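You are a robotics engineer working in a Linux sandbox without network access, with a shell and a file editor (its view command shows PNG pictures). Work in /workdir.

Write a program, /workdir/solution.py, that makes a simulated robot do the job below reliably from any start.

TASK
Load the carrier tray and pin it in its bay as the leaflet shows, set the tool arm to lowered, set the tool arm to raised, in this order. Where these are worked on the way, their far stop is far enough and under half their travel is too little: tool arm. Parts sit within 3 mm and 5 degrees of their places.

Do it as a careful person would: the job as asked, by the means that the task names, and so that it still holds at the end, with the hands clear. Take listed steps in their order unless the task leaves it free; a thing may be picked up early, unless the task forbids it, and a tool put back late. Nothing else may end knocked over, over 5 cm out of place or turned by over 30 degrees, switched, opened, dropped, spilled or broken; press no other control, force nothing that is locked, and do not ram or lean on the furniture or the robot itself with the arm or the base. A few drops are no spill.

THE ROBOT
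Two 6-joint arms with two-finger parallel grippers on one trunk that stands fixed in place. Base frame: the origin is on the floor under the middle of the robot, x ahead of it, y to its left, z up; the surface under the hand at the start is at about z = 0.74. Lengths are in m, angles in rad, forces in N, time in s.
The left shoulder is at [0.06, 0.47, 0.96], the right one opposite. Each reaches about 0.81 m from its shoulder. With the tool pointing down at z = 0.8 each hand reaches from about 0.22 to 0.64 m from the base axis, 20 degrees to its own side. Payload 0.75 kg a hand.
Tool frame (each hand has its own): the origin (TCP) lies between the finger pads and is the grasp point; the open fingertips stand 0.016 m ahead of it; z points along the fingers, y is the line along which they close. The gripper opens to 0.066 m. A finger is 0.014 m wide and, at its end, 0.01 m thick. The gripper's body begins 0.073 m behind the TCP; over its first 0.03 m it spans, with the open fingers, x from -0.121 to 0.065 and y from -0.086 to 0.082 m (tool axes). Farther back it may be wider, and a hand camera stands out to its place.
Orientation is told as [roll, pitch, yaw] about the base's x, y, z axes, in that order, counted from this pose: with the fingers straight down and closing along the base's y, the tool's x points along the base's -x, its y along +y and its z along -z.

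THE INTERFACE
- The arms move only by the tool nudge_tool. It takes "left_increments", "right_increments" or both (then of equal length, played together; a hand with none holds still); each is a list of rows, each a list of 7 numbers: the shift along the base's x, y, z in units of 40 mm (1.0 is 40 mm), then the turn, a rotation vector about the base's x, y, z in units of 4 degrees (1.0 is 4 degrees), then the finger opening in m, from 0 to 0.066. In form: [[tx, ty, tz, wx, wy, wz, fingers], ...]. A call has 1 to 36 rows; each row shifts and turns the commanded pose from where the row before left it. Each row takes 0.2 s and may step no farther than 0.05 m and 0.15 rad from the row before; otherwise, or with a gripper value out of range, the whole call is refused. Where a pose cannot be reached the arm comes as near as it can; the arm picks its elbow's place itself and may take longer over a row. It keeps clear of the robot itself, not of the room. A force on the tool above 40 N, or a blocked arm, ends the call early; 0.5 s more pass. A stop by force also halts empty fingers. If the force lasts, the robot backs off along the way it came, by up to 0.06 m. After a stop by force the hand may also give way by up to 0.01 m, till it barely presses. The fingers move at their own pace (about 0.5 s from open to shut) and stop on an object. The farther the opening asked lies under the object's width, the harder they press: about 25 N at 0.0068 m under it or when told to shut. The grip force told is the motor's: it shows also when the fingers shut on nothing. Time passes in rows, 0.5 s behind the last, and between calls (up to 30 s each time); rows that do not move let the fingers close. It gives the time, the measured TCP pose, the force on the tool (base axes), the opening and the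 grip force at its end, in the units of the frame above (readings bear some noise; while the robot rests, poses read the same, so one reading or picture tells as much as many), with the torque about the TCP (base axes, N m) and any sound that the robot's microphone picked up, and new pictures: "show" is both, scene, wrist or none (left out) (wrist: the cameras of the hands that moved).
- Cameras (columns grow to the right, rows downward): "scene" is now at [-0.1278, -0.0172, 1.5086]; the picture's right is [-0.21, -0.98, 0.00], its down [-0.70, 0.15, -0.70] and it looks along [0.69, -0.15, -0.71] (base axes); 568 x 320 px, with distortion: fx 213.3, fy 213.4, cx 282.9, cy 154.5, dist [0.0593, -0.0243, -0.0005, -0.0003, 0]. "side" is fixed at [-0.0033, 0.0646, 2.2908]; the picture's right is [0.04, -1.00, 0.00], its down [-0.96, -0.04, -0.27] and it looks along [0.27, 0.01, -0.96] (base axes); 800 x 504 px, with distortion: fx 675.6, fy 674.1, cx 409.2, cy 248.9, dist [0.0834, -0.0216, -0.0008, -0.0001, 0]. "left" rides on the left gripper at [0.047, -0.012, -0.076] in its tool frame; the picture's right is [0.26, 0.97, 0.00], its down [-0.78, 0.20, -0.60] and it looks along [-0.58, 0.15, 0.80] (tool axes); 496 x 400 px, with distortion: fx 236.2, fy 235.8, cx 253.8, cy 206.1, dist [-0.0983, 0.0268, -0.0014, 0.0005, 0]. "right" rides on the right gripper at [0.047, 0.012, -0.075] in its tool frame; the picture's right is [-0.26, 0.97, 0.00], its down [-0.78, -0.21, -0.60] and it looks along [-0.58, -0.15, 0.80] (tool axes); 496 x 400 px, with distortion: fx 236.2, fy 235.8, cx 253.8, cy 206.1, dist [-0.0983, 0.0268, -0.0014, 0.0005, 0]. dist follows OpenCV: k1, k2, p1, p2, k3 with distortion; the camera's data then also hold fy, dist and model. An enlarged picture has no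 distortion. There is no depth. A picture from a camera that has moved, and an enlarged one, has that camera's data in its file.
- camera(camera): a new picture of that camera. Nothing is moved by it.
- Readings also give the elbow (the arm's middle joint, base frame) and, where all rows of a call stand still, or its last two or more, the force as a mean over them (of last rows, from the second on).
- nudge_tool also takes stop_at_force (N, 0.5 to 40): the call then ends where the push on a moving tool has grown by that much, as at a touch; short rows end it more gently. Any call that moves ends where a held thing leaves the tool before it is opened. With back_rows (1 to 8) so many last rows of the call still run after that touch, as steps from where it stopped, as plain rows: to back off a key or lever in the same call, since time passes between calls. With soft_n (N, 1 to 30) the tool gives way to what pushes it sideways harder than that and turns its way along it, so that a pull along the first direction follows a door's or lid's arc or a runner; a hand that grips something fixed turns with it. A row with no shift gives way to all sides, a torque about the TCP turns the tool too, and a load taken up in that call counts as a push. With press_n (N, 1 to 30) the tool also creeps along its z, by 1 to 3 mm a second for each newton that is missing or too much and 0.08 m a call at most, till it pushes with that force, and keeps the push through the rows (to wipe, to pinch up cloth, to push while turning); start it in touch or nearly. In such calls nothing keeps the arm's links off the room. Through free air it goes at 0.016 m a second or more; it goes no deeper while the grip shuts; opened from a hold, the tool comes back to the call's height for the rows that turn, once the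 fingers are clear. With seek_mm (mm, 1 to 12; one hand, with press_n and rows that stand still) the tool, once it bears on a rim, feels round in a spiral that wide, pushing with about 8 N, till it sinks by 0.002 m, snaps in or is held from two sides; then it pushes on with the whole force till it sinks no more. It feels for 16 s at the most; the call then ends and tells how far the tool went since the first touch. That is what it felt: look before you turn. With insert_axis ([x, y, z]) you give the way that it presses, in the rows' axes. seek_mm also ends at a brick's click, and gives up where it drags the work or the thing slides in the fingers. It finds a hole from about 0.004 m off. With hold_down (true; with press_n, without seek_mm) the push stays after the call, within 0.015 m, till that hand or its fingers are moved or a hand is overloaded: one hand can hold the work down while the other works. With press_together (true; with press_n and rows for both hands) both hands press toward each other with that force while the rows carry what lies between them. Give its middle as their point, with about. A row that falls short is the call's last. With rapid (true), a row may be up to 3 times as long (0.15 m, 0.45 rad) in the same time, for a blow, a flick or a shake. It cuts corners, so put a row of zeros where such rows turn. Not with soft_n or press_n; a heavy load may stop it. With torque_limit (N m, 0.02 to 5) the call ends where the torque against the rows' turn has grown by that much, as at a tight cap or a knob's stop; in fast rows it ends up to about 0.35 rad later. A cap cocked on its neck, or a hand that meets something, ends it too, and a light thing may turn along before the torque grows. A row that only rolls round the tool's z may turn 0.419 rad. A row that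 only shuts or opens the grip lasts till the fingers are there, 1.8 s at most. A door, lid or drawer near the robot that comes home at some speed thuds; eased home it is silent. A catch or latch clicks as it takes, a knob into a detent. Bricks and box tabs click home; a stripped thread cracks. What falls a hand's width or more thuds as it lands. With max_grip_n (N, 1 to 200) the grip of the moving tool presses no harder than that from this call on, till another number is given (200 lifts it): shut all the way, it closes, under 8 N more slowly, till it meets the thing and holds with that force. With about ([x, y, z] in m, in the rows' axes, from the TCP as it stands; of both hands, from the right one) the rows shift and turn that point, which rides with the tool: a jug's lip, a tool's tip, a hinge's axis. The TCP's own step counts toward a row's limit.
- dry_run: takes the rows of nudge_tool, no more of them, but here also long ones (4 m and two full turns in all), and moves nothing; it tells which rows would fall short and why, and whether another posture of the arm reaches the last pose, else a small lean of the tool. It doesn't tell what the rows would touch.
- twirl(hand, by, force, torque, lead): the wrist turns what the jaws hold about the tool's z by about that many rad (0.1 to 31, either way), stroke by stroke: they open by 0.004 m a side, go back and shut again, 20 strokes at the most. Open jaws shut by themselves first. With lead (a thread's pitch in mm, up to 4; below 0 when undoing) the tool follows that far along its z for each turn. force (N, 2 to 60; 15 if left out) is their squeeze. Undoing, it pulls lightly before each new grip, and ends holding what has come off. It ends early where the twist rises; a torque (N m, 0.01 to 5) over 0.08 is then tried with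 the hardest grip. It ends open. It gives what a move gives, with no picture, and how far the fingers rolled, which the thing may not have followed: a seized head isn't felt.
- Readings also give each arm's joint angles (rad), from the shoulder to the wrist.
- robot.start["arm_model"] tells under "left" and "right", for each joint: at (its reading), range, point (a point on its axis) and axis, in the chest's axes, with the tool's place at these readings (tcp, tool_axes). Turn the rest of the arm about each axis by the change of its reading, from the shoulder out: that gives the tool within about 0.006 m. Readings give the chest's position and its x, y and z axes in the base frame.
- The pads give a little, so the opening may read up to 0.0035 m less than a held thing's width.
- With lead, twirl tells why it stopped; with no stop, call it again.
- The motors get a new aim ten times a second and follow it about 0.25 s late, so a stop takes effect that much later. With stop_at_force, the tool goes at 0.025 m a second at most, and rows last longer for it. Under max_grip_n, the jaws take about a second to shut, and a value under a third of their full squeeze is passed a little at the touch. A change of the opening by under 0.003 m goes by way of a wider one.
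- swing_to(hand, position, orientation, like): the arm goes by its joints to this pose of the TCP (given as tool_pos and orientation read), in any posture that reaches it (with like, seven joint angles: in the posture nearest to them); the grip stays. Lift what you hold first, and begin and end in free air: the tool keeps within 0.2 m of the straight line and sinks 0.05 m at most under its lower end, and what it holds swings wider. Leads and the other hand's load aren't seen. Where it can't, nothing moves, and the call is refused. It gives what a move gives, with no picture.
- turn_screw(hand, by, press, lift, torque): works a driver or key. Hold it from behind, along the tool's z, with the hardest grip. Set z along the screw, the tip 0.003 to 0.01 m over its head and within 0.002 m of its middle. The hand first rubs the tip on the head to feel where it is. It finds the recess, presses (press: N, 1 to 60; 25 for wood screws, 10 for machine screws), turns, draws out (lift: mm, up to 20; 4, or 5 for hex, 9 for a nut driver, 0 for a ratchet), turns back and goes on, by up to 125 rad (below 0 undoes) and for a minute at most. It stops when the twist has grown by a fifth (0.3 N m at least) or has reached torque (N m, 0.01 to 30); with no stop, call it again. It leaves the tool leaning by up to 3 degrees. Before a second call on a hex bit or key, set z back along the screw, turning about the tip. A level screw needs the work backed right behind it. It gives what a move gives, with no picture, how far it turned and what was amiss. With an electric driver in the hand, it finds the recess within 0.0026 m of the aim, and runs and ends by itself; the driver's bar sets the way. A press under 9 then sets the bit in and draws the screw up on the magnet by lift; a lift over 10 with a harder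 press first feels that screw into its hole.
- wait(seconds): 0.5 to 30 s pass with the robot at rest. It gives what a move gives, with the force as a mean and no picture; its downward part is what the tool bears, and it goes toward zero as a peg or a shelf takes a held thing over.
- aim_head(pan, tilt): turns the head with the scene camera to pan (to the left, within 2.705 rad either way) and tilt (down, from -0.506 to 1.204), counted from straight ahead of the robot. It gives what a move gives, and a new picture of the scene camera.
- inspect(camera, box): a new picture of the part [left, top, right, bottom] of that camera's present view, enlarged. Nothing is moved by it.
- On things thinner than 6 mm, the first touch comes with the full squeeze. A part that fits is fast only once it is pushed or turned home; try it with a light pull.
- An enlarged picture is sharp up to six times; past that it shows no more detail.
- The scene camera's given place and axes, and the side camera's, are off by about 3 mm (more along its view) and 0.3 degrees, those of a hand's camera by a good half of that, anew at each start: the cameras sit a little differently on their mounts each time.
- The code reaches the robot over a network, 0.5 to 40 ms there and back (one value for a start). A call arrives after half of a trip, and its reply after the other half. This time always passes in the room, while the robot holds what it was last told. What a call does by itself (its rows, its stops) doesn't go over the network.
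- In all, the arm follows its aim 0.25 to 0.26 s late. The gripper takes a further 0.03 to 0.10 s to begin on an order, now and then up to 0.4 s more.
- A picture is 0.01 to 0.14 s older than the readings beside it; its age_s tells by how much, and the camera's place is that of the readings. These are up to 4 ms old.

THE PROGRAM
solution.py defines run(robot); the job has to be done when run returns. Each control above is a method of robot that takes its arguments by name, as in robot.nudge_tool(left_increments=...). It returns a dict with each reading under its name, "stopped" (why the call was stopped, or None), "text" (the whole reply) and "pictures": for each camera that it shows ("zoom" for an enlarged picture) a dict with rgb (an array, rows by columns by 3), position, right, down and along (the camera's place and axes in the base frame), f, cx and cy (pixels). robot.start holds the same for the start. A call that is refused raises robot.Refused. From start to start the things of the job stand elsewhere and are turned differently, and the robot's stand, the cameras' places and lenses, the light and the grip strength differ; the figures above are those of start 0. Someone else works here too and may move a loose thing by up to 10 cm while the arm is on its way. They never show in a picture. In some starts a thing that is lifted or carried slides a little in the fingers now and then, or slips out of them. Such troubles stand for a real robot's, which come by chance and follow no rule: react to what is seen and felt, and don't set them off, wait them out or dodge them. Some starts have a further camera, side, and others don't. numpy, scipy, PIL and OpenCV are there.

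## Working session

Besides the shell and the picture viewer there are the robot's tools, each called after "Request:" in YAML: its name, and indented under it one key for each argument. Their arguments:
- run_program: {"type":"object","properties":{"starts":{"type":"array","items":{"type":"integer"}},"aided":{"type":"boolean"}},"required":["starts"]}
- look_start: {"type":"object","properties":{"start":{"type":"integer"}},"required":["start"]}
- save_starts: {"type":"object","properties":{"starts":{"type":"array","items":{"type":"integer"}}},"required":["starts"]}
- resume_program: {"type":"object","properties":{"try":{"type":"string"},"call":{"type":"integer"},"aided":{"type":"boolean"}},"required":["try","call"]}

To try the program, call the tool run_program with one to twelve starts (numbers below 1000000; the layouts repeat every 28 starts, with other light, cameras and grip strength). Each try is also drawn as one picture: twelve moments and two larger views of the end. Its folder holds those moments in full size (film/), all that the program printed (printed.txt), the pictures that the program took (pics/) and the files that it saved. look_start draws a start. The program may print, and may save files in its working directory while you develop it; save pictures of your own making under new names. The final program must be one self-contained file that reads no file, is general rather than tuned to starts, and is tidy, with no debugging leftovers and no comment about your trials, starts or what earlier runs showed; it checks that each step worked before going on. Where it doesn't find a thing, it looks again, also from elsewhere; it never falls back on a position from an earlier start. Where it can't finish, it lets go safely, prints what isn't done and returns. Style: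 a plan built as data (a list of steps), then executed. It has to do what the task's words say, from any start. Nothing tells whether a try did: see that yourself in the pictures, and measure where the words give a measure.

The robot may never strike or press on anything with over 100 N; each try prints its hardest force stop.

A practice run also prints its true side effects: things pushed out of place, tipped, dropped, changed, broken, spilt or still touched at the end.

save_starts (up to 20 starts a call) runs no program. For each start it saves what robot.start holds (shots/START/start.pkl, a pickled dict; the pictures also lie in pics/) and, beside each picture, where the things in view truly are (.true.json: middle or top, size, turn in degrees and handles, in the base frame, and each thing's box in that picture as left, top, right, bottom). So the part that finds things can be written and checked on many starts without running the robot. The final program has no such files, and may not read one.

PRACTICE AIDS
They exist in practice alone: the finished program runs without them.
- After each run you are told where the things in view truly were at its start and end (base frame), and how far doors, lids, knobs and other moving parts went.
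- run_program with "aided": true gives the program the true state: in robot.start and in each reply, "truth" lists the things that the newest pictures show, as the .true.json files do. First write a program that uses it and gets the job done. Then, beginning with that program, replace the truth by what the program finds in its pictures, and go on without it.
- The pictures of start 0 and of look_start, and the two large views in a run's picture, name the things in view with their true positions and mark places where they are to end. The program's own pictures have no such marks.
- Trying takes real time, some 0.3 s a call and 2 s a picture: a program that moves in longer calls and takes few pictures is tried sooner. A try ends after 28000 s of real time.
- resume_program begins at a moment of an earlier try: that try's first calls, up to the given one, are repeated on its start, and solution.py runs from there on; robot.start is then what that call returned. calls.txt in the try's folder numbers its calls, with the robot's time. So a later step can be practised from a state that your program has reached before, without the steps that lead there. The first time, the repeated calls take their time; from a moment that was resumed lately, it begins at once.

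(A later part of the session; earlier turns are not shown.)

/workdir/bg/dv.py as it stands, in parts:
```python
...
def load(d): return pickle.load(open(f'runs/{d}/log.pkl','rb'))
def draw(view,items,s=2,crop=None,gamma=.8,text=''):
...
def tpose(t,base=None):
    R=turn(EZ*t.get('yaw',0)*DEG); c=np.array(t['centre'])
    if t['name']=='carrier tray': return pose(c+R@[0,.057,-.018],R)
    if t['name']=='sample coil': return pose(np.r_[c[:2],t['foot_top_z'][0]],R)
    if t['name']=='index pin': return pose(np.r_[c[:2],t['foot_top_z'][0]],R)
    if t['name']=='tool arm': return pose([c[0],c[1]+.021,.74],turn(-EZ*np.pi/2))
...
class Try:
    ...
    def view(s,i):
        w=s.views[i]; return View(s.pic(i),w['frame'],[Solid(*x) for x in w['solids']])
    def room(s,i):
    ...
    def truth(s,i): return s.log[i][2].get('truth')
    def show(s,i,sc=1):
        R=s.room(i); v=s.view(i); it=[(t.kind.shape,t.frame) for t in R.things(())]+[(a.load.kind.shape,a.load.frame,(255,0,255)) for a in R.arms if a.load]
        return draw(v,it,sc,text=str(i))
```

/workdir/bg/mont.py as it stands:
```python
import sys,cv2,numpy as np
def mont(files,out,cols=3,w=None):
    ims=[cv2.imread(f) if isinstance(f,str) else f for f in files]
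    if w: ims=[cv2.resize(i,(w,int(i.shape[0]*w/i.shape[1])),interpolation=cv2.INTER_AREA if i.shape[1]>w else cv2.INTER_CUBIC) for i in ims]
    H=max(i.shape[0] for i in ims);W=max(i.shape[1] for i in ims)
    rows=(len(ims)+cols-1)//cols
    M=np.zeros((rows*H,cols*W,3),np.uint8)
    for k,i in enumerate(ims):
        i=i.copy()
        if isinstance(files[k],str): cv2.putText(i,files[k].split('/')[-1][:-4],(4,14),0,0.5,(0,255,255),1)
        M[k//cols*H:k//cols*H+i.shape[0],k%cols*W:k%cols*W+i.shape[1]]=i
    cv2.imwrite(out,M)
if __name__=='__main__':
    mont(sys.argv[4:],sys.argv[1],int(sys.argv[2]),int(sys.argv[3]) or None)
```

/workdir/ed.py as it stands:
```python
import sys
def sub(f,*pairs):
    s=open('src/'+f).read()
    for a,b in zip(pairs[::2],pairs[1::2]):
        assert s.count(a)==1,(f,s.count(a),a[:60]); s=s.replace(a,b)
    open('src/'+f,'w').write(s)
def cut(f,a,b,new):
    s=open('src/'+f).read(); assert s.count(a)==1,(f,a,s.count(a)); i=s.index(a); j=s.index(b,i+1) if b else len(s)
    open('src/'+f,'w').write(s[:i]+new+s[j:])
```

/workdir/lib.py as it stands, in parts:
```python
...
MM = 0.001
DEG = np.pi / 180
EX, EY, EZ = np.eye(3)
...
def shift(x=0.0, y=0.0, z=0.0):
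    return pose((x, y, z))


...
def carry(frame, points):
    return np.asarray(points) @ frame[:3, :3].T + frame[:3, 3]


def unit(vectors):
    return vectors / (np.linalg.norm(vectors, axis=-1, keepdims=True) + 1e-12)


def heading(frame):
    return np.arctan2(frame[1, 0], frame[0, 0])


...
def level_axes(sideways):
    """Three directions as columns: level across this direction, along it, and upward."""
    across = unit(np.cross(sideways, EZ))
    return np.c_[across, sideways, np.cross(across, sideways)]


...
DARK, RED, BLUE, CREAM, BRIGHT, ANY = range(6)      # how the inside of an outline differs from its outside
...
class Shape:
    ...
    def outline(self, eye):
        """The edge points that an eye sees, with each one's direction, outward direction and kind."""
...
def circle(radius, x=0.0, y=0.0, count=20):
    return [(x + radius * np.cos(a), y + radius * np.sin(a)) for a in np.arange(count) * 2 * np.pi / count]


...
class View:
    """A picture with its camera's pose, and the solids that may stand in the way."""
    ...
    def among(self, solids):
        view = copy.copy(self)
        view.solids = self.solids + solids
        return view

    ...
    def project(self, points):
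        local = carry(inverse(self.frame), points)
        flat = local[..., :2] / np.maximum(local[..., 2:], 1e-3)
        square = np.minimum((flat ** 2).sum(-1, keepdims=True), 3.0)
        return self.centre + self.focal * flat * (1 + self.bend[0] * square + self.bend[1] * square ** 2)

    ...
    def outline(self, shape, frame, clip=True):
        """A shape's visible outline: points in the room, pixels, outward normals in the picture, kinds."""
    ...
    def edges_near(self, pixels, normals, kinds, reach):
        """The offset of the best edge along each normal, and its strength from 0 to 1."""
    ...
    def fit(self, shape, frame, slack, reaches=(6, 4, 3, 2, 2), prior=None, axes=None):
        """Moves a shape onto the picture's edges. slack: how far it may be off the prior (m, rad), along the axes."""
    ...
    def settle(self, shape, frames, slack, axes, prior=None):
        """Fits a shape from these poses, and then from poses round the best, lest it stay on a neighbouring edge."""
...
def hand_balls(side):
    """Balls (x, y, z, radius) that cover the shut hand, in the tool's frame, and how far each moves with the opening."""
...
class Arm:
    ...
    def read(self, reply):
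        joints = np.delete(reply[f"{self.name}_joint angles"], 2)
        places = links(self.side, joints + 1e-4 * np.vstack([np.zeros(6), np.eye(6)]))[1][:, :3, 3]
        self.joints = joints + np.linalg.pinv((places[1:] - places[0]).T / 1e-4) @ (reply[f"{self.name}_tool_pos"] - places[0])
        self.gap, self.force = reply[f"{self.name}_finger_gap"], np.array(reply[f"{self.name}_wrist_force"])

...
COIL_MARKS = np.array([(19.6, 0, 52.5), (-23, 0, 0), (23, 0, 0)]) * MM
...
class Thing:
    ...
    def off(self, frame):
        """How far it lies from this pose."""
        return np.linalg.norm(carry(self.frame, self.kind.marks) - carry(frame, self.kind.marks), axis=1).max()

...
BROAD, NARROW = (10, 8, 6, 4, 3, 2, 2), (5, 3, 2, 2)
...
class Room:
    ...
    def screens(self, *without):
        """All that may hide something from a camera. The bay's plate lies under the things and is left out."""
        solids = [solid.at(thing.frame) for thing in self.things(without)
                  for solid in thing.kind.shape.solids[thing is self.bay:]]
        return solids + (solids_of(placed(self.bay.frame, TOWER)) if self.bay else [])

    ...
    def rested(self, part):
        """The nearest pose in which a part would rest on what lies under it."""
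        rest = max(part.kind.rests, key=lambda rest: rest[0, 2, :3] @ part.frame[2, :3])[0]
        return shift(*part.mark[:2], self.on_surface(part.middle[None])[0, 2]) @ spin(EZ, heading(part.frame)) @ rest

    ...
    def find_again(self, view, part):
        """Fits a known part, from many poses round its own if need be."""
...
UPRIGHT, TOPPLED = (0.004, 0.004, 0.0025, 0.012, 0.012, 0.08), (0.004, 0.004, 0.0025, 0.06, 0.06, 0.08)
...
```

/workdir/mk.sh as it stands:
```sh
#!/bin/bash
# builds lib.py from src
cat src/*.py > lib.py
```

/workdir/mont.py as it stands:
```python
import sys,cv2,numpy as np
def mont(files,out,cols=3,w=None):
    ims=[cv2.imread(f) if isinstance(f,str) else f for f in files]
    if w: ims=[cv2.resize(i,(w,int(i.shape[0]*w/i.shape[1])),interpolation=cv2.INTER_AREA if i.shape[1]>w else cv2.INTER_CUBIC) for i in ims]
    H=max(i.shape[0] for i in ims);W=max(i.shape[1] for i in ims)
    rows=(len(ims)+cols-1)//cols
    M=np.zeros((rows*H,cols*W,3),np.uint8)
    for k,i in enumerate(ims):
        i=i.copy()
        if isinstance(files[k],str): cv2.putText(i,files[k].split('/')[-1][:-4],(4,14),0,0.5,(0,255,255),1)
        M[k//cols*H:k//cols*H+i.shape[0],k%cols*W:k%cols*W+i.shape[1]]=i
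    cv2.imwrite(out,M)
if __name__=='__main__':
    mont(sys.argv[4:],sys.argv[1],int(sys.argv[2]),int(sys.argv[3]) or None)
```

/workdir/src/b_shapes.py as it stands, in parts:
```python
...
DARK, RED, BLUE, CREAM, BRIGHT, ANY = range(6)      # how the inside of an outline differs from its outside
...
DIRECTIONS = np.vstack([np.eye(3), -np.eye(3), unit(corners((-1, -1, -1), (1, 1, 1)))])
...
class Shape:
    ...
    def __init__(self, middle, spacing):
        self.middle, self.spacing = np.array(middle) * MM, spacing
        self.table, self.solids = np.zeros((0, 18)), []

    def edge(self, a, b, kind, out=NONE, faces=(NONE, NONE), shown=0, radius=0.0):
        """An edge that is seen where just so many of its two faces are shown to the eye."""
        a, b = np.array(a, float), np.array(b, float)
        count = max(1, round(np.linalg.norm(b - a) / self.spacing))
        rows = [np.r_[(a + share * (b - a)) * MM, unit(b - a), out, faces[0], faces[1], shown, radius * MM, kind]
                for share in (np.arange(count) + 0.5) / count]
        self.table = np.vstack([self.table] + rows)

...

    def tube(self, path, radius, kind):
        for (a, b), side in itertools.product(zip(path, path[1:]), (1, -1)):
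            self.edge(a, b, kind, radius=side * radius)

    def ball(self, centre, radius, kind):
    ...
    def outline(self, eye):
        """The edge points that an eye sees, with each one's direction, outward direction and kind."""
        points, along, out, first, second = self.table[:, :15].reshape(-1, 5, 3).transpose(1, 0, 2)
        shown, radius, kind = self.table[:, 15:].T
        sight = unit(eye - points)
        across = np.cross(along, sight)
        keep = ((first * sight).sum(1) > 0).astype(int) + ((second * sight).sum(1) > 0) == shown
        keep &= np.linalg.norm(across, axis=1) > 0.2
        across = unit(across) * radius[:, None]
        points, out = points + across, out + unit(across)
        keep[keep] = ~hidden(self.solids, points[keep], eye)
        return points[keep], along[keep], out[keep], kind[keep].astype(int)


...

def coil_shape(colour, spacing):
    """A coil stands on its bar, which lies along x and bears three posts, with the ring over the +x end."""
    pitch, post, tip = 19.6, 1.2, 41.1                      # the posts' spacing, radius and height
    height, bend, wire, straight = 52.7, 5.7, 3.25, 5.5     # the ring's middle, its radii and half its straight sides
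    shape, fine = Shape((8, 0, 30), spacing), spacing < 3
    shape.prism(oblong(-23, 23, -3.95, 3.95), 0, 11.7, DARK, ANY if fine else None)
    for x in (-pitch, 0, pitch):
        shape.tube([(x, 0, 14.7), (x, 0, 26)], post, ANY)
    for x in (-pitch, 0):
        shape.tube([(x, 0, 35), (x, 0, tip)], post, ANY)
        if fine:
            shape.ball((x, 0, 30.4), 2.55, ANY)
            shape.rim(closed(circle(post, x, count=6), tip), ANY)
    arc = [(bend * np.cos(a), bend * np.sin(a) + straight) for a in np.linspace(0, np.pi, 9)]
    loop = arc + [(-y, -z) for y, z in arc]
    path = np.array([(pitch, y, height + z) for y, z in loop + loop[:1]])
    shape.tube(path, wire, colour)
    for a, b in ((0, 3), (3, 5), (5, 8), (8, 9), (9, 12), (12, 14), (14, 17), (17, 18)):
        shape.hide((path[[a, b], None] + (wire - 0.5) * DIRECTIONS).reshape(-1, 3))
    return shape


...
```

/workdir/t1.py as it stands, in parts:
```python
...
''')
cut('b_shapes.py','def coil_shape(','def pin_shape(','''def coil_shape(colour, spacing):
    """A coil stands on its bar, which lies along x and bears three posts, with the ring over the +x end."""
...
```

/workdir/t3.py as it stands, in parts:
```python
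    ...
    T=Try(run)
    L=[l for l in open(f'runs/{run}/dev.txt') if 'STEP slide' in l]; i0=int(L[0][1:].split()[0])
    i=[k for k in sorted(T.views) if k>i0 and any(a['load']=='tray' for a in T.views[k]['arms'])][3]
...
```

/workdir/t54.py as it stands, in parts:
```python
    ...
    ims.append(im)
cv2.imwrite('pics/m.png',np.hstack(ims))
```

```bash
cd /workdir; cat > t7.py <<'EOF'
from dv import *
import sys
out=pickle.load(open('runs/025_start0/hand.pk','rb')); ims=[]
for k,(name,pic,frame,tool,wrist,gap) in enumerate(out):
    if len(sys.argv)>1 and k not in eval(sys.argv[1]): continue
    v=View(pic,frame); im=(255*(v.rgb[...,::-1]/255.)**.45).astype(np.uint8).copy(); s=1.3
    im=cv2.resize(im,None,fx=s,fy=s)
    b,sp=hand_balls(1); c=carry(tool,b[:,:3]+gap*np.outer(sp,EY)); r=b[:,3]
    mask=np.zeros(im.shape[:2],np.uint8)
    for ci,ri in zip(c,r):
        p=v.project(ci)*s; cv2.circle(mask,tuple(np.int32(p*16)),int(ri/np.linalg.norm(ci-frame[:3,3])*v.focal[0]*16*s),255,-1,8,4)
    cv2.drawContours(im,cv2.findContours(mask,cv2.RETR_LIST,cv2.CHAIN_APPROX_NONE)[0],-1,(0,255,0),1)
    for a,col in zip(np.eye(3),((0,0,255),(0,255,255),(255,0,0))):
        for t in (0,.05,.1): cv2.circle(im,tuple(np.int32(v.project(carry(tool,a*t-0.085*EZ))*s)),3,col,-1)
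    cv2.putText(im,f'{k} {name} {gap:.3f}',(3,14),0,.5,(0,255,255),1); ims.append(im); print(k,name,im.shape)
while len(ims)%2: ims.append(ims[0]*0)
cv2.imwrite('pics/m.png',np.vstack([np.hstack(ims[k:k+2]) for k in range(0,len(ims),2)]))
EOF
rm -f pics/m.png; python3 t7.py
```

```text
0 z (415, 738, 3)
1 -z (415, 738, 3)
2 -z (415, 738, 3)
3 y (415, 738, 3)
4 -y (415, 738, 3)
5 x (415, 738, 3)
6 x (415, 738, 3)
7 -x (415, 738, 3)
8 -x (415, 738, 3)
```

View /workdir/pics/m.png

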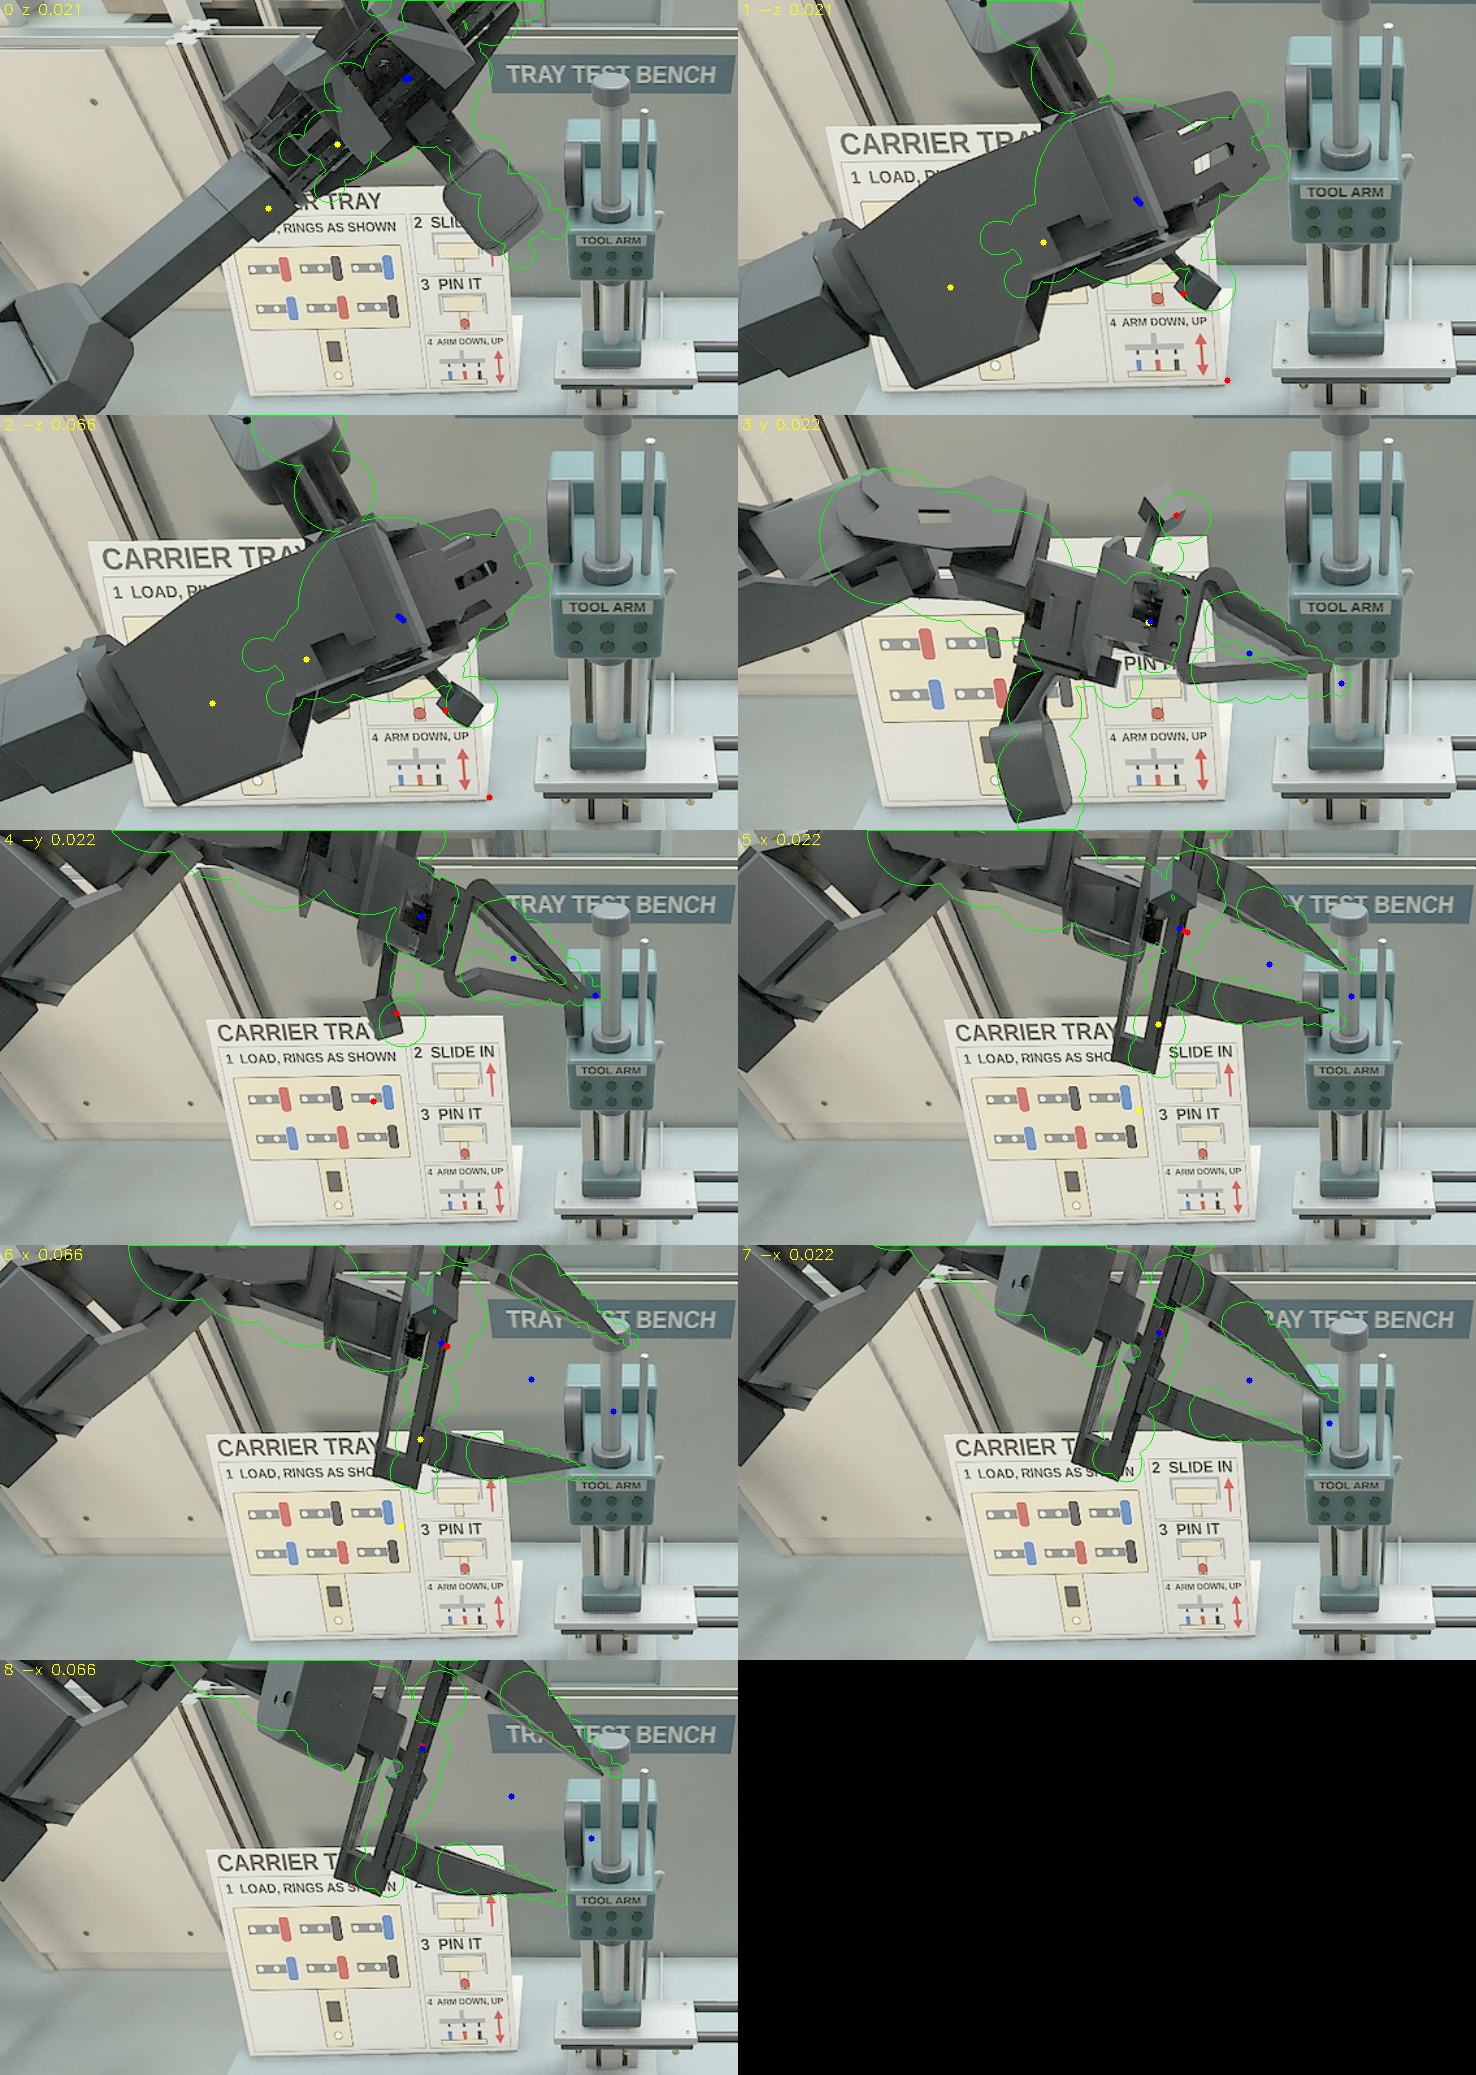

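```bash
cd /workdir; cat > t8.py <<'EOF'
from dv import *
np.set_printoptions(precision=1,suppress=True,linewidth=200)
for run,i in (('024_start4023',265),('024_start2030',87)):
    T=Try(run); k=max(v for v in T.views if v<i-3); R=T.room(k)
    print('bay',R.bay.frame[:3,3]*1e3,'toolarm',R.tool_arm.frame[:3,3]*1e3,heading(R.bay.frame)/DEG)
    arm=R.arms[0]; arm.read(T.log[i-2][2]); print('tcp',arm.tool[:3,3]*1e3)
    for t in T.truth(k):
        if t['name']=='sample coil' and np.linalg.norm(np.array(t['centre'])[:2]-arm.tool[:2,3])<.04:
            F=tpose(t); print('true ring',carry(F,COIL_MARKS[0])*1e3,t)
EOF
python3 t8.py
```

```text
bay [501.2   0.  740. ] toolarm [510.4   3.1 740. ] -90.10783060378748
tcp [400.   57.8 807.5]
true ring [406.2  58.  802.5] {'name': 'sample coil', 'centre': [0.416, 0.041, 0.783], 'size': [0.046, 0.017, 0.067], 'yaw': 120.0, 'tilt': 0, 'foot_top_z': [0.75, 0.817]}
bay [555.1  45.6 740. ] toolarm [564.1  45.4 740. ] -90.25598770219614
tcp [476.2  53.4 812.1]
true ring [482.4  59.5 802.5] {'name': 'sample coil', 'centre': [0.476, 0.078, 0.783], 'size': [0.046, 0.017, 0.067], 'yaw': -71.0, 'tilt': 0, 'foot_top_z': [0.75, 0.817]}
```

```bash
cd /workdir; for s in 2030 7022 8003; do echo == $s; grep -B4 -A0 "TROUBLE the b" runs/024_start$s/dev.txt | grep -v "go miss" | sed -e "s/parts \[/parts /" | cut -c1-330; done
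```

```text
== 2030
[106 376s]     measure black coil 0.81 0.82 moved [0.4 0.6 -0.1|0.3 -0.6 -0.5]
[106 376s] STEP load coil 3 6
[106 403s]   hop blue coil right relay 9.7 from [583.0 -139.9 737.2|0.7 -0.2 128.7] to [384.7 -33.6 750.0|0.0 0.0 180.0] lean 45 w 0.003 gc 6.0
[109 415s]   parts ('blu', 0.84, '', [474, -195, 768], 0), ('pin', 0.81, '', [340, 266, 764], 1), ('red', 0.8, '', [313, -382, 768], 0), ('bla', 0.8, '', [495, 6, 780], 0), ('red', 0.82, 'cs', [576, 476, 782], 0), ('bla', 0.87, 'cs', [548, 349, 783], 0)]
[109 415s] TROUBLE the blue coil isn't where it was
--
[120 482s]   parts ('bla', 0.87, 'cs', [547, 349, 782], 0), ('red', 0.82, 'cs', [575, 476, 782], 0), ('blu', 0.88, '', [578, -134, 767], 0), ('bla', 0.84, '', [495, 6, 780], 0), ('blu', 0.84, '', [474, -195, 768], 0), ('pin', 0.81, '', [340, 266, 764], 1), ('red', 0.81, '', [313, -382, 768], 0)]
[120 482s] STEP load coil 3 5
[120 500s]   hop blue coil right relay 9.8 from [583.0 -139.9 737.2|0.6 -0.1 128.7] to [384.7 -33.6 750.0|0.0 0.0 150.0] lean 45 w 0.003 gc 6.0
[122 515s]   parts ('bla', 0.87, 'cs', [547, 349, 782], 0), ('red', 0.82, 'cs', [575, 476, 782], 0), ('bla', 0.84, '', [495, 6, 780], 0), ('blu', 0.84, '', [474, -195, 768], 0), ('pin', 0.81, '', [340, 266, 764], 1), ('red', 0.81, '', [313, -382, 768], 0)]
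[122 515s] TROUBLE the blue coil isn't where it was
== 7022
[208 765s]     measure blue coil 0.71 0.67 moved [-0.2 -0.8 -1.3|-1.8 -0.3 -0.2]
[208 765s] STEP load coil 4 6
[208 788s]   hop black coil right relay 7.5 from [508.6 -127.7 737.8|-0.0 0.1 28.6] to [346.1 -28.1 750.0|0.0 0.0 120.0] lean 55 w 0.017 gc 3.0
[211 815s]   parts ('pin', 0.86, 'c', [277, 20, 766], 0), ('bla', 0.74, 'c', [376, -302, 768], 0), ('blu', 0.65, 'c', [491, -340, 768], 1), ('red', 0.76, 'cs', [542, 408, 780], 1), ('red', 0.79, 'cs', [555, 334, 781], 1), ('blu', 0.8, 'cs', [629, 322, 780], 1)]
[211 815s] TROUBLE the black coil isn't where it was
--
[261 988s] STEP load coil 5 6
[261 1008s]   hop black coil right relay 10.2 from [510.6 -129.2 738.6|-0.1 0.3 28.7] to [346.1 -28.1 750.0|0.0 0.0 120.0] lean 55 w 0.017 gc 3.0
[264 1027s]   parts ('blu', 0.8, 'cs', [629, 322, 780], 1), ('red', 0.79, 'cs', [555, 333, 781], 1), ('red', 0.76, 'cs', [542, 408, 781], 1), ('pin', 0.86, 'c', [277, 20, 766], 0), ('blu', 0.65, 'c', [491, -340, 768], 1), ('bla', 0.83, 'cs', [598, 291, 781], 1), ('bla', 0.5, 'c', [515, -125, 770], 1)]
[266 1037s] TROUBLE the black coil isn't where it was
--
[321 1154s]     measure blue coil 0.66 0.56 moved [-0.6 1.3 -3.2|0.2 0.1 0.8]
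[321 1154s] STEP load coil 6 6
[321 1174s]   hop black coil right relay 10.2 from [507.1 -127.8 740.5|1.3 0.6 27.9] to [346.1 -28.1 750.0|0.0 0.0 120.0] lean 65 w 0.017 gc 3.33
[324 1193s]   parts ('blu', 0.8, 'cs', [629, 322, 780], 1), ('red', 0.79, 'cs', [555, 333, 781], 1), ('red', 0.76, 'cs', [542, 407, 780], 1), ('pin', 0.86, 'c', [277, 20, 766], 0), ('bla', 0.83, 'cs', [598, 290, 781], 1), ('blu', 0.79, 'cs', [511, 375, 781], 1)]
[324 1193s] TROUBLE the black coil isn't where it was
== 8003
[252 795s] STEP load coil 6 6
[252 828s]   hop blue coil right relay 8.9 from [579.6 -143.7 748.6|-1.5 0.4 -173.9] to [432.4 -12.3 750.0|0.0 0.0 180.0] lean 65 w 0.017 gc 3.33
[256 852s]   parts ('pin', 0.9, '', [469, 74, 764], 0), ('bla', 0.79, 'cs', [399, 221, 781], 0), ('bla', 0.86, 'cs', [417, 294, 781], 0), ('red', 0.81, 'cs', [440, 238, 781], 0), ('blu', 0.79, 'cs', [376, 278, 781], 0), ('red', 0.76, 'cs', [421, 165, 781], 0), ('blu', 0.54, 'c', [579, -143, 780], 2)]
[258 861s] TROUBLE the blue coil isn't where it was
```

```bash
cd /workdir; cat > t9.py <<'EOF'
from dv import *
import sys
ims=[]
for run,i in eval(sys.argv[1]):
    T=Try(run); im=T.show(i,1); ims.append(cv2.resize(im,(496,400)))
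while len(ims)%3: ims.append(ims[0]*0)
cv2.imwrite('pics/m.png',np.vstack([np.hstack(ims[k:k+3]) for k in range(0,len(ims),3)]))
EOF
rm -f pics/m.png; python3 t9.py "[('024_start2030',108),('024_start7022',210),('024_start7022',265),('024_start7022',323),('024_start8003',255),('024_start8003',257)]"
```

```text
(no output)
```

View /workdir/pics/m.png

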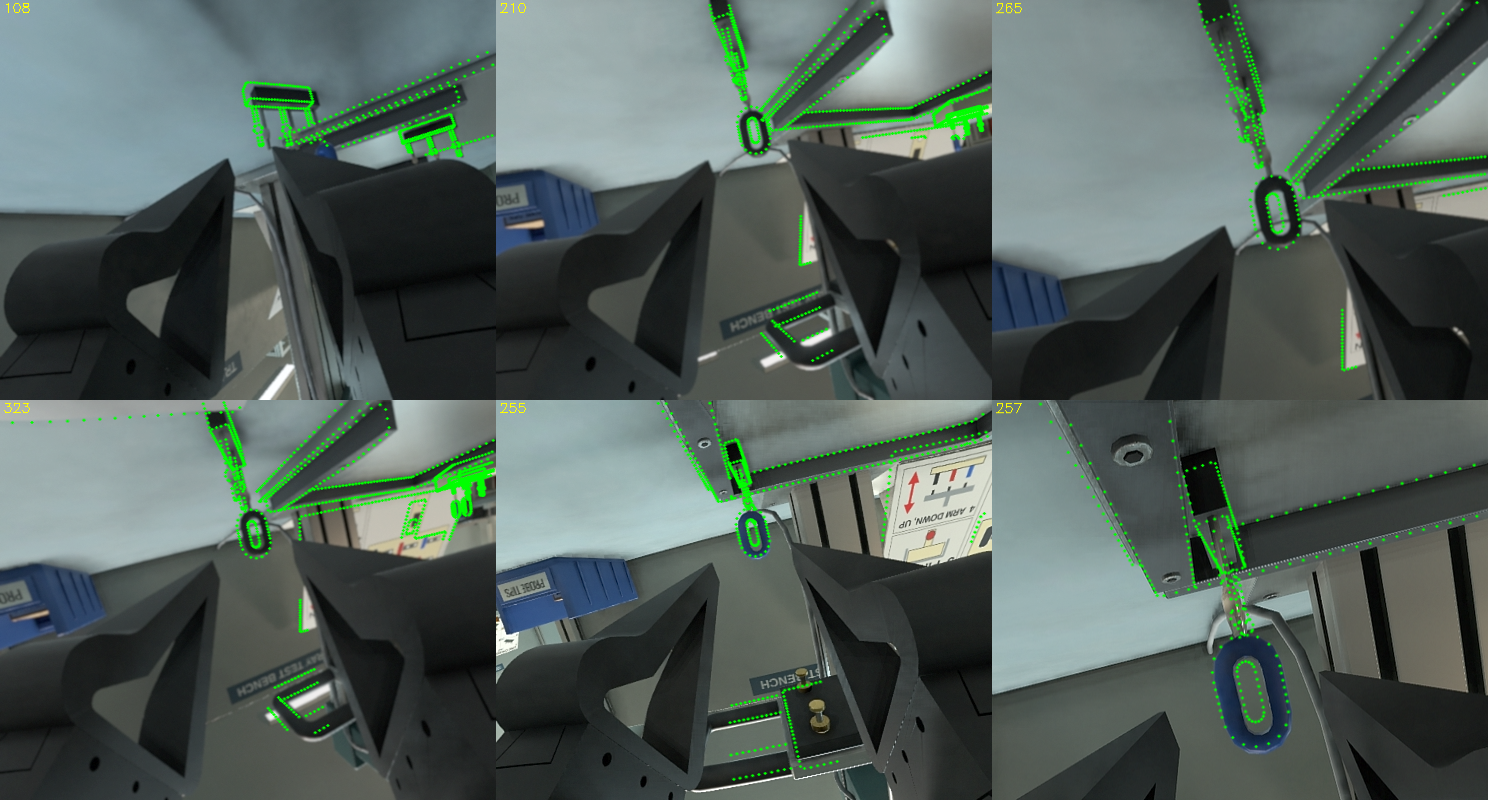

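```bash
cd /workdir; cat > t10.py <<'EOF'
from dv import *
import sys,re,glob
rng=np.random.default_rng(0)
def parts_score(v,shape,F):
    p,px,n,k=v.outline(shape,F)
    if len(p)<8: return 0,0
    g=max(1,v.focal[0]/900); o,s=v.edges_near(px,n,k,round(2*g)); q=s*np.exp(-.5*(o/g)**2)
    return q.mean(), q[k!=ANY].mean() if (k!=ANY).sum()>8 else 0
for run in sys.argv[1:]:
    T=Try(run)
    for l in open(f'runs/{run}/dev.txt'):
        m=re.match(r'\[(\d+) .*hop (\w+ coil|pin) (\w+).*from \[(\S+) (\S+) (\S+)\|.*lean (\d+)',l)
        if not m: continue
        i0=int(m[1]); i=min([k for k in T.views if k>=i0],default=None)
        if i is None or T.views[i]['eye']=='scene': continue
        R=T.room(i); v=T.view(i); P=np.array([float(m[k]) for k in (4,5,6)])*MM
        part=min(R.parts,key=lambda p:np.linalg.norm(p.frame[:3,3]-P))
        a=R.find_again(v,part); w=v.among(R.screens(part)); s=parts_score(w,part.kind.shape,a.frame)
        F0=part.frame; ab=[]
        for d in ((0.025,0),(-.02,.02),(0,-.03)):
            part.frame=shift(*d)@F0; b=R.find_again(v,part)
            if b.off(a.frame)>0.008: ab.append((*parts_score(w,part.kind.shape,b.frame),b.score))
        ab=np.max(ab,0) if ab else np.zeros(3)
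        flag='*' if a.score<0.65 or ab.max()>0.45 else ''
        if flag: print(run[4:],i,m[2],'lean',m[7],'judged %.2f all %.2f firm %.2f'%(a.score,*s),'| absent all %.2f firm %.2f judged %.2f'%tuple(ab),flush=True)
        else: print('.',end='')
EOF
(OMP_NUM_THREADS=1 timeout 500 python3 t10.py 024_start2030 024_start7022 023_start8 024_start1019 > a.txt &  OMP_NUM_THREADS=1 timeout 500 python3 t10.py 024_start8003 024_start3013 023_start2 023_start10 > b.txt; wait); cat a.txt b.txt
```

```text
..start2030 108 blue coil lean 45 judged 0.00 all 0.87 firm 0.91 | absent all 0.54 firm 0.42 judged 0.00
start2030 121 blue coil lean 45 judged 0.00 all 0.85 firm 0.93 | absent all 0.52 firm 0.43 judged 0.00
....start2030 220 black coil lean 45 judged 0.64 all 0.64 firm 0.56 | absent all 0.46 firm 0.37 judged 0.47
.........start7022 210 black coil lean 55 judged 0.49 all 0.48 firm 0.50 | absent all 0.15 firm 0.14 judged 0.16
..start7022 263 black coil lean 55 judged 0.50 all 0.50 firm 0.51 | absent all 0.16 firm 0.15 judged 0.16
..start7022 323 black coil lean 65 judged 0.50 all 0.49 firm 0.48 | absent all 0.22 firm 0.26 judged 0.22
..start8 116 blue coil lean 30 judged 0.65 all 0.64 firm 0.60 | absent all 0.33 firm 0.16 judged 0.00
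.........start8003 255 blue coil lean 65 judged 0.54 all 0.54 firm 0.47 | absent all 0.17 firm 0.10 judged 0.00
..............start3013 296 blue coil lean 45 judged 0.88 all 0.88 firm 0.88 | absent all 0.45 firm 0.27 judged 0.00
```

```bash
cd /workdir; cat > t11.py <<'EOF'
from dv import *
ims=[]
for run,i,P in (('024_start7022',265,(510,-129,738)),('024_start8003',257,(580,-143,750)),('024_start2030',222,None),('024_start2030',82,(475,73,750))):
    T=Try(run); i=min(k for k in T.views if k>=i); R=T.room(i); v=T.view(i)
    P=R.arms[T.views[i]['eye']=='right'].tool[:3,3] if P is None else np.array(P)*MM
    part=min(R.parts,key=lambda p:np.linalg.norm(p.frame[:3,3]-P)); w=v.among(R.screens(part))
    m=w.settle(part.kind.shape,[part.frame,w.fit(part.kind.shape,part.frame,UPRIGHT,BROAD).frame],UPRIGHT,level_axes(v.frame[:3,0]),R.rested(part)); print(m.score)
    im=draw(w,[(part.kind.shape,m.frame)],3,crop=30,gamma=.6); ims.append(cv2.resize(im,None,fx=800/im.shape[0],fy=800/im.shape[0]))
cv2.imwrite('pics/m.png',np.hstack(ims))
EOF
rm -f pics/m.png; python3 t11.py
```

```text
0.4304399817538466
0.44178229682823256
0.5948458215468857
0.5638348241220269
```

View /workdir/pics/m.png

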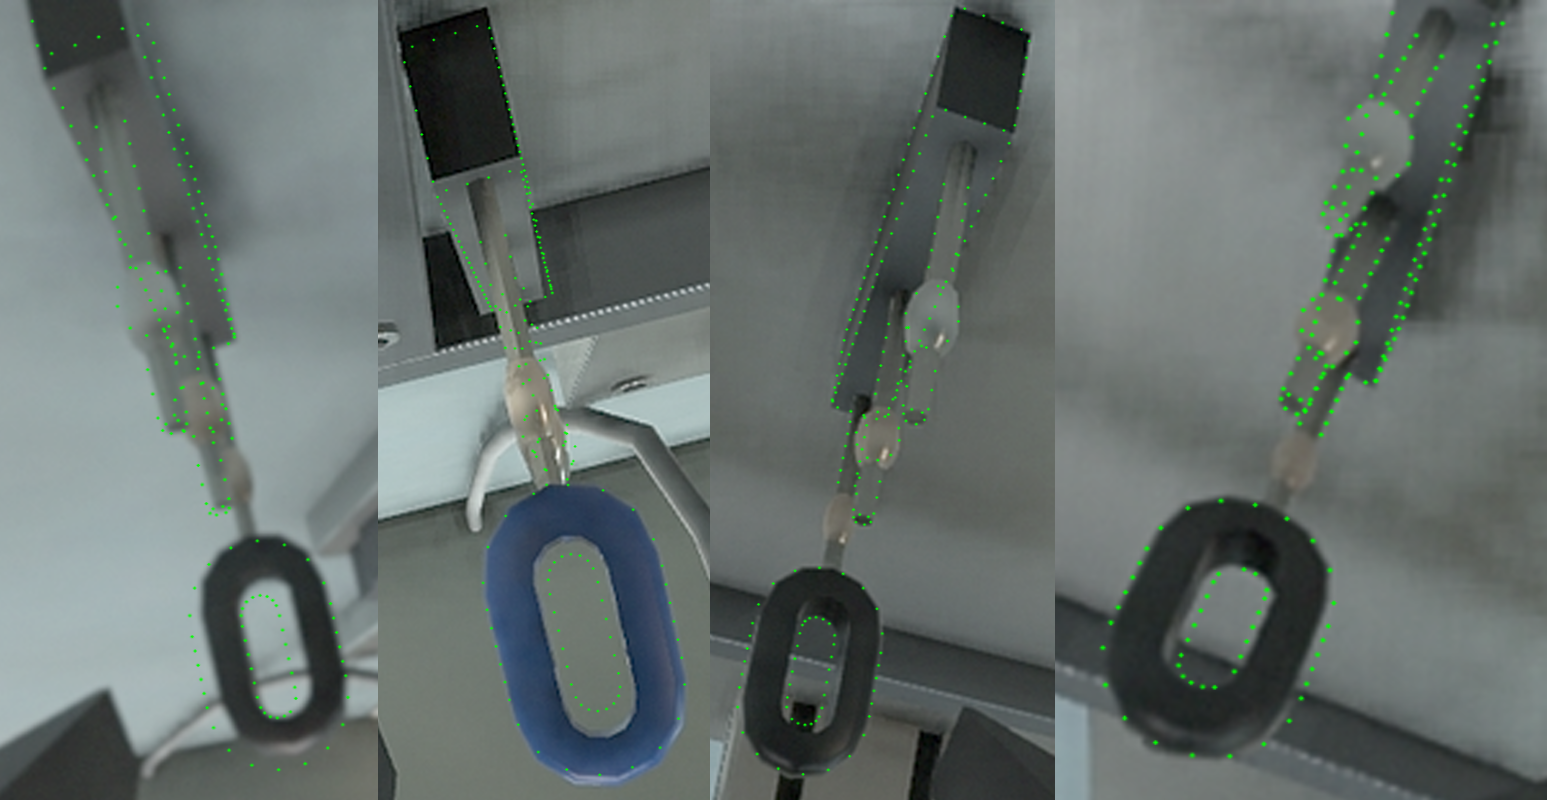

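```bash
cd /workdir; cat > t12.py <<'EOF'
from ed import *
sub('b_shapes.py','np.zeros((0, 18))','np.zeros((0, 19))',
'''shown=0, radius=0.0):
        """An edge that is seen where just so many of its two faces are shown to the eye."""''',
'''shown=0, radius=0.0, swell=0.0):
        """An edge that is seen where just so many of its two faces are shown to the eye."""''',
'shown, radius * MM, kind]','shown, radius * MM, swell * MM, kind]',
'''    def tube(self, path, radius, kind):
        for (a, b), side in itertools.product(zip(path, path[1:]), (1, -1)):
            self.edge(a, b, kind, radius=side * radius)
''','''    def tube(self, path, radius, kind, swell=0.0):
        """A wire, which is thicker by the swell to either side along x."""
        for (a, b), side in itertools.product(zip(path, path[1:]), (1, -1)):
            self.edge(a, b, kind, radius=side * radius, swell=swell)
''',
'shown, radius, kind = self.table[:, 15:].T','shown, radius, swell, kind = self.table[:, 15:].T',
'points, out = points + across, out + unit(across)','points, out = points + across + np.outer(swell * np.sign(across[:, 0]), EX), out + unit(across)',
'def coil_shape(colour, spacing):','def coil_shape(colour, spacing, RP=(52.7, 6.05, 2.45, 5.5, 0.8)):',
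'height, bend, wire, straight = 52.7, 5.7, 3.25, 5.5 ','height, bend, wire, straight, swell = RP ',
'shape.tube(path, wire, colour)','shape.tube(path, wire, colour, swell)',
'(wire - 0.5) * DIRECTIONS)','(wire - 0.5 + swell * EX) * DIRECTIONS)')
EOF
python3 t12.py; ./mk.sh; cat > t13.py <<'EOF'
from dv import *
import re,sys
from scipy.optimize import minimize
D=[]
for run in ('024_start2030','024_start7022','024_start8003','024_start3013','023_start2','023_start10','024_start4023'):
    T=Try(run); lines=open(f'runs/{run}/dev.txt').read().split('\n'); n=0
    for a,l in enumerate(lines):
        m=re.match(r'\[(\d+) .*measure (\w+) coil',l)
        if not m or 'STEP' in lines[a+1] and 'TROUBLE' not in lines[a+1]: continue
        i=int(m[1])-1; R=T.room(i); v=T.view(i); P=R.arms[T.views[i]['eye']=='right'].tool[:3,3]
        part=min(R.parts,key=lambda p:np.linalg.norm(p.middle-P)); w=v.among(R.screens(part))
        m=w.settle(part.kind.shape,[part.frame,w.fit(part.kind.shape,part.frame,UPRIGHT,BROAD).frame],UPRIGHT,level_axes(v.frame[:3,0]),R.rested(part))
        w.solids=w.solids[:2]; w.rgb=None
        if n<7: D.append([w,part.kind.colour,m.frame,R.rested(part),m.score]); n+=1
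    for i,P in {'024_start7022':[(265,0)],'024_start8003':[(257,0)]}.get(run,[]):
        R=T.room(i); v=T.view(i); part=min(R.parts,key=lambda p:np.linalg.norm(p.middle-R.arms[1].tool[:3,3])); v.rgb=None
        D.append([v,part.kind.colour,v.settle(part.kind.shape,[part.frame],UPRIGHT,level_axes(v.frame[:3,0]),R.rested(part)).frame,R.rested(part),0])
    del T
print(len(D),flush=True)
def scores(p):
    S={c:coil_shape(c,2,p) for c in (RED,DARK,BLUE)}
    return np.array([w.fit(S[c],F,TOPPLED,(3,2,2),pr).score for w,c,F,pr,_ in D])
old=scores((52.7,5.7,3.25,5.5,0)); p0=np.array([52.7,6.05,2.45,5.5,.8]); print(old.mean(),scores(p0).mean(),flush=True)
r=minimize(lambda p:-scores(p).mean(),p0,method='Nelder-Mead',options=dict(maxfev=110,initial_simplex=p0+np.vstack([np.zeros(5),np.eye(5)*.25])))
print(r.x,r.fun); print(np.c_[old,scores(r.x)].T)
EOF
OMP_NUM_THREADS=1 timeout 560 python3 t13.py
```

```text
51
0.7307311155394739 0.7368932456925728
[53.06  6.03  2.41  5.95  0.86] -0.7466990662626091
[[0.79 0.81 0.59 0.82 0.6  0.74 0.58 0.71 0.74 0.73 0.69 0.72 0.74 0.77 0.41 0.78 0.8  0.77 0.77 0.78 0.73 0.79 0.41 0.71 0.75 0.76 0.75 0.72 0.78 0.75 0.51 0.8  0.77 0.81 0.79 0.77 0.71 0.77 0.8
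  0.77 0.82 0.79 0.76 0.79 0.8  0.75 0.79 0.82 0.56 0.73 0.69]
 [0.8  0.81 0.59 0.82 0.61 0.76 0.65 0.69 0.73 0.73 0.7  0.74 0.74 0.78 0.54 0.78 0.81 0.82 0.76 0.78 0.73 0.8  0.58 0.74 0.76 0.76 0.79 0.73 0.8  0.73 0.58 0.84 0.77 0.81 0.79 0.79 0.67 0.75 0.81
  0.78 0.84 0.79 0.78 0.78 0.81 0.78 0.79 0.83 0.56 0.75 0.71]]
```

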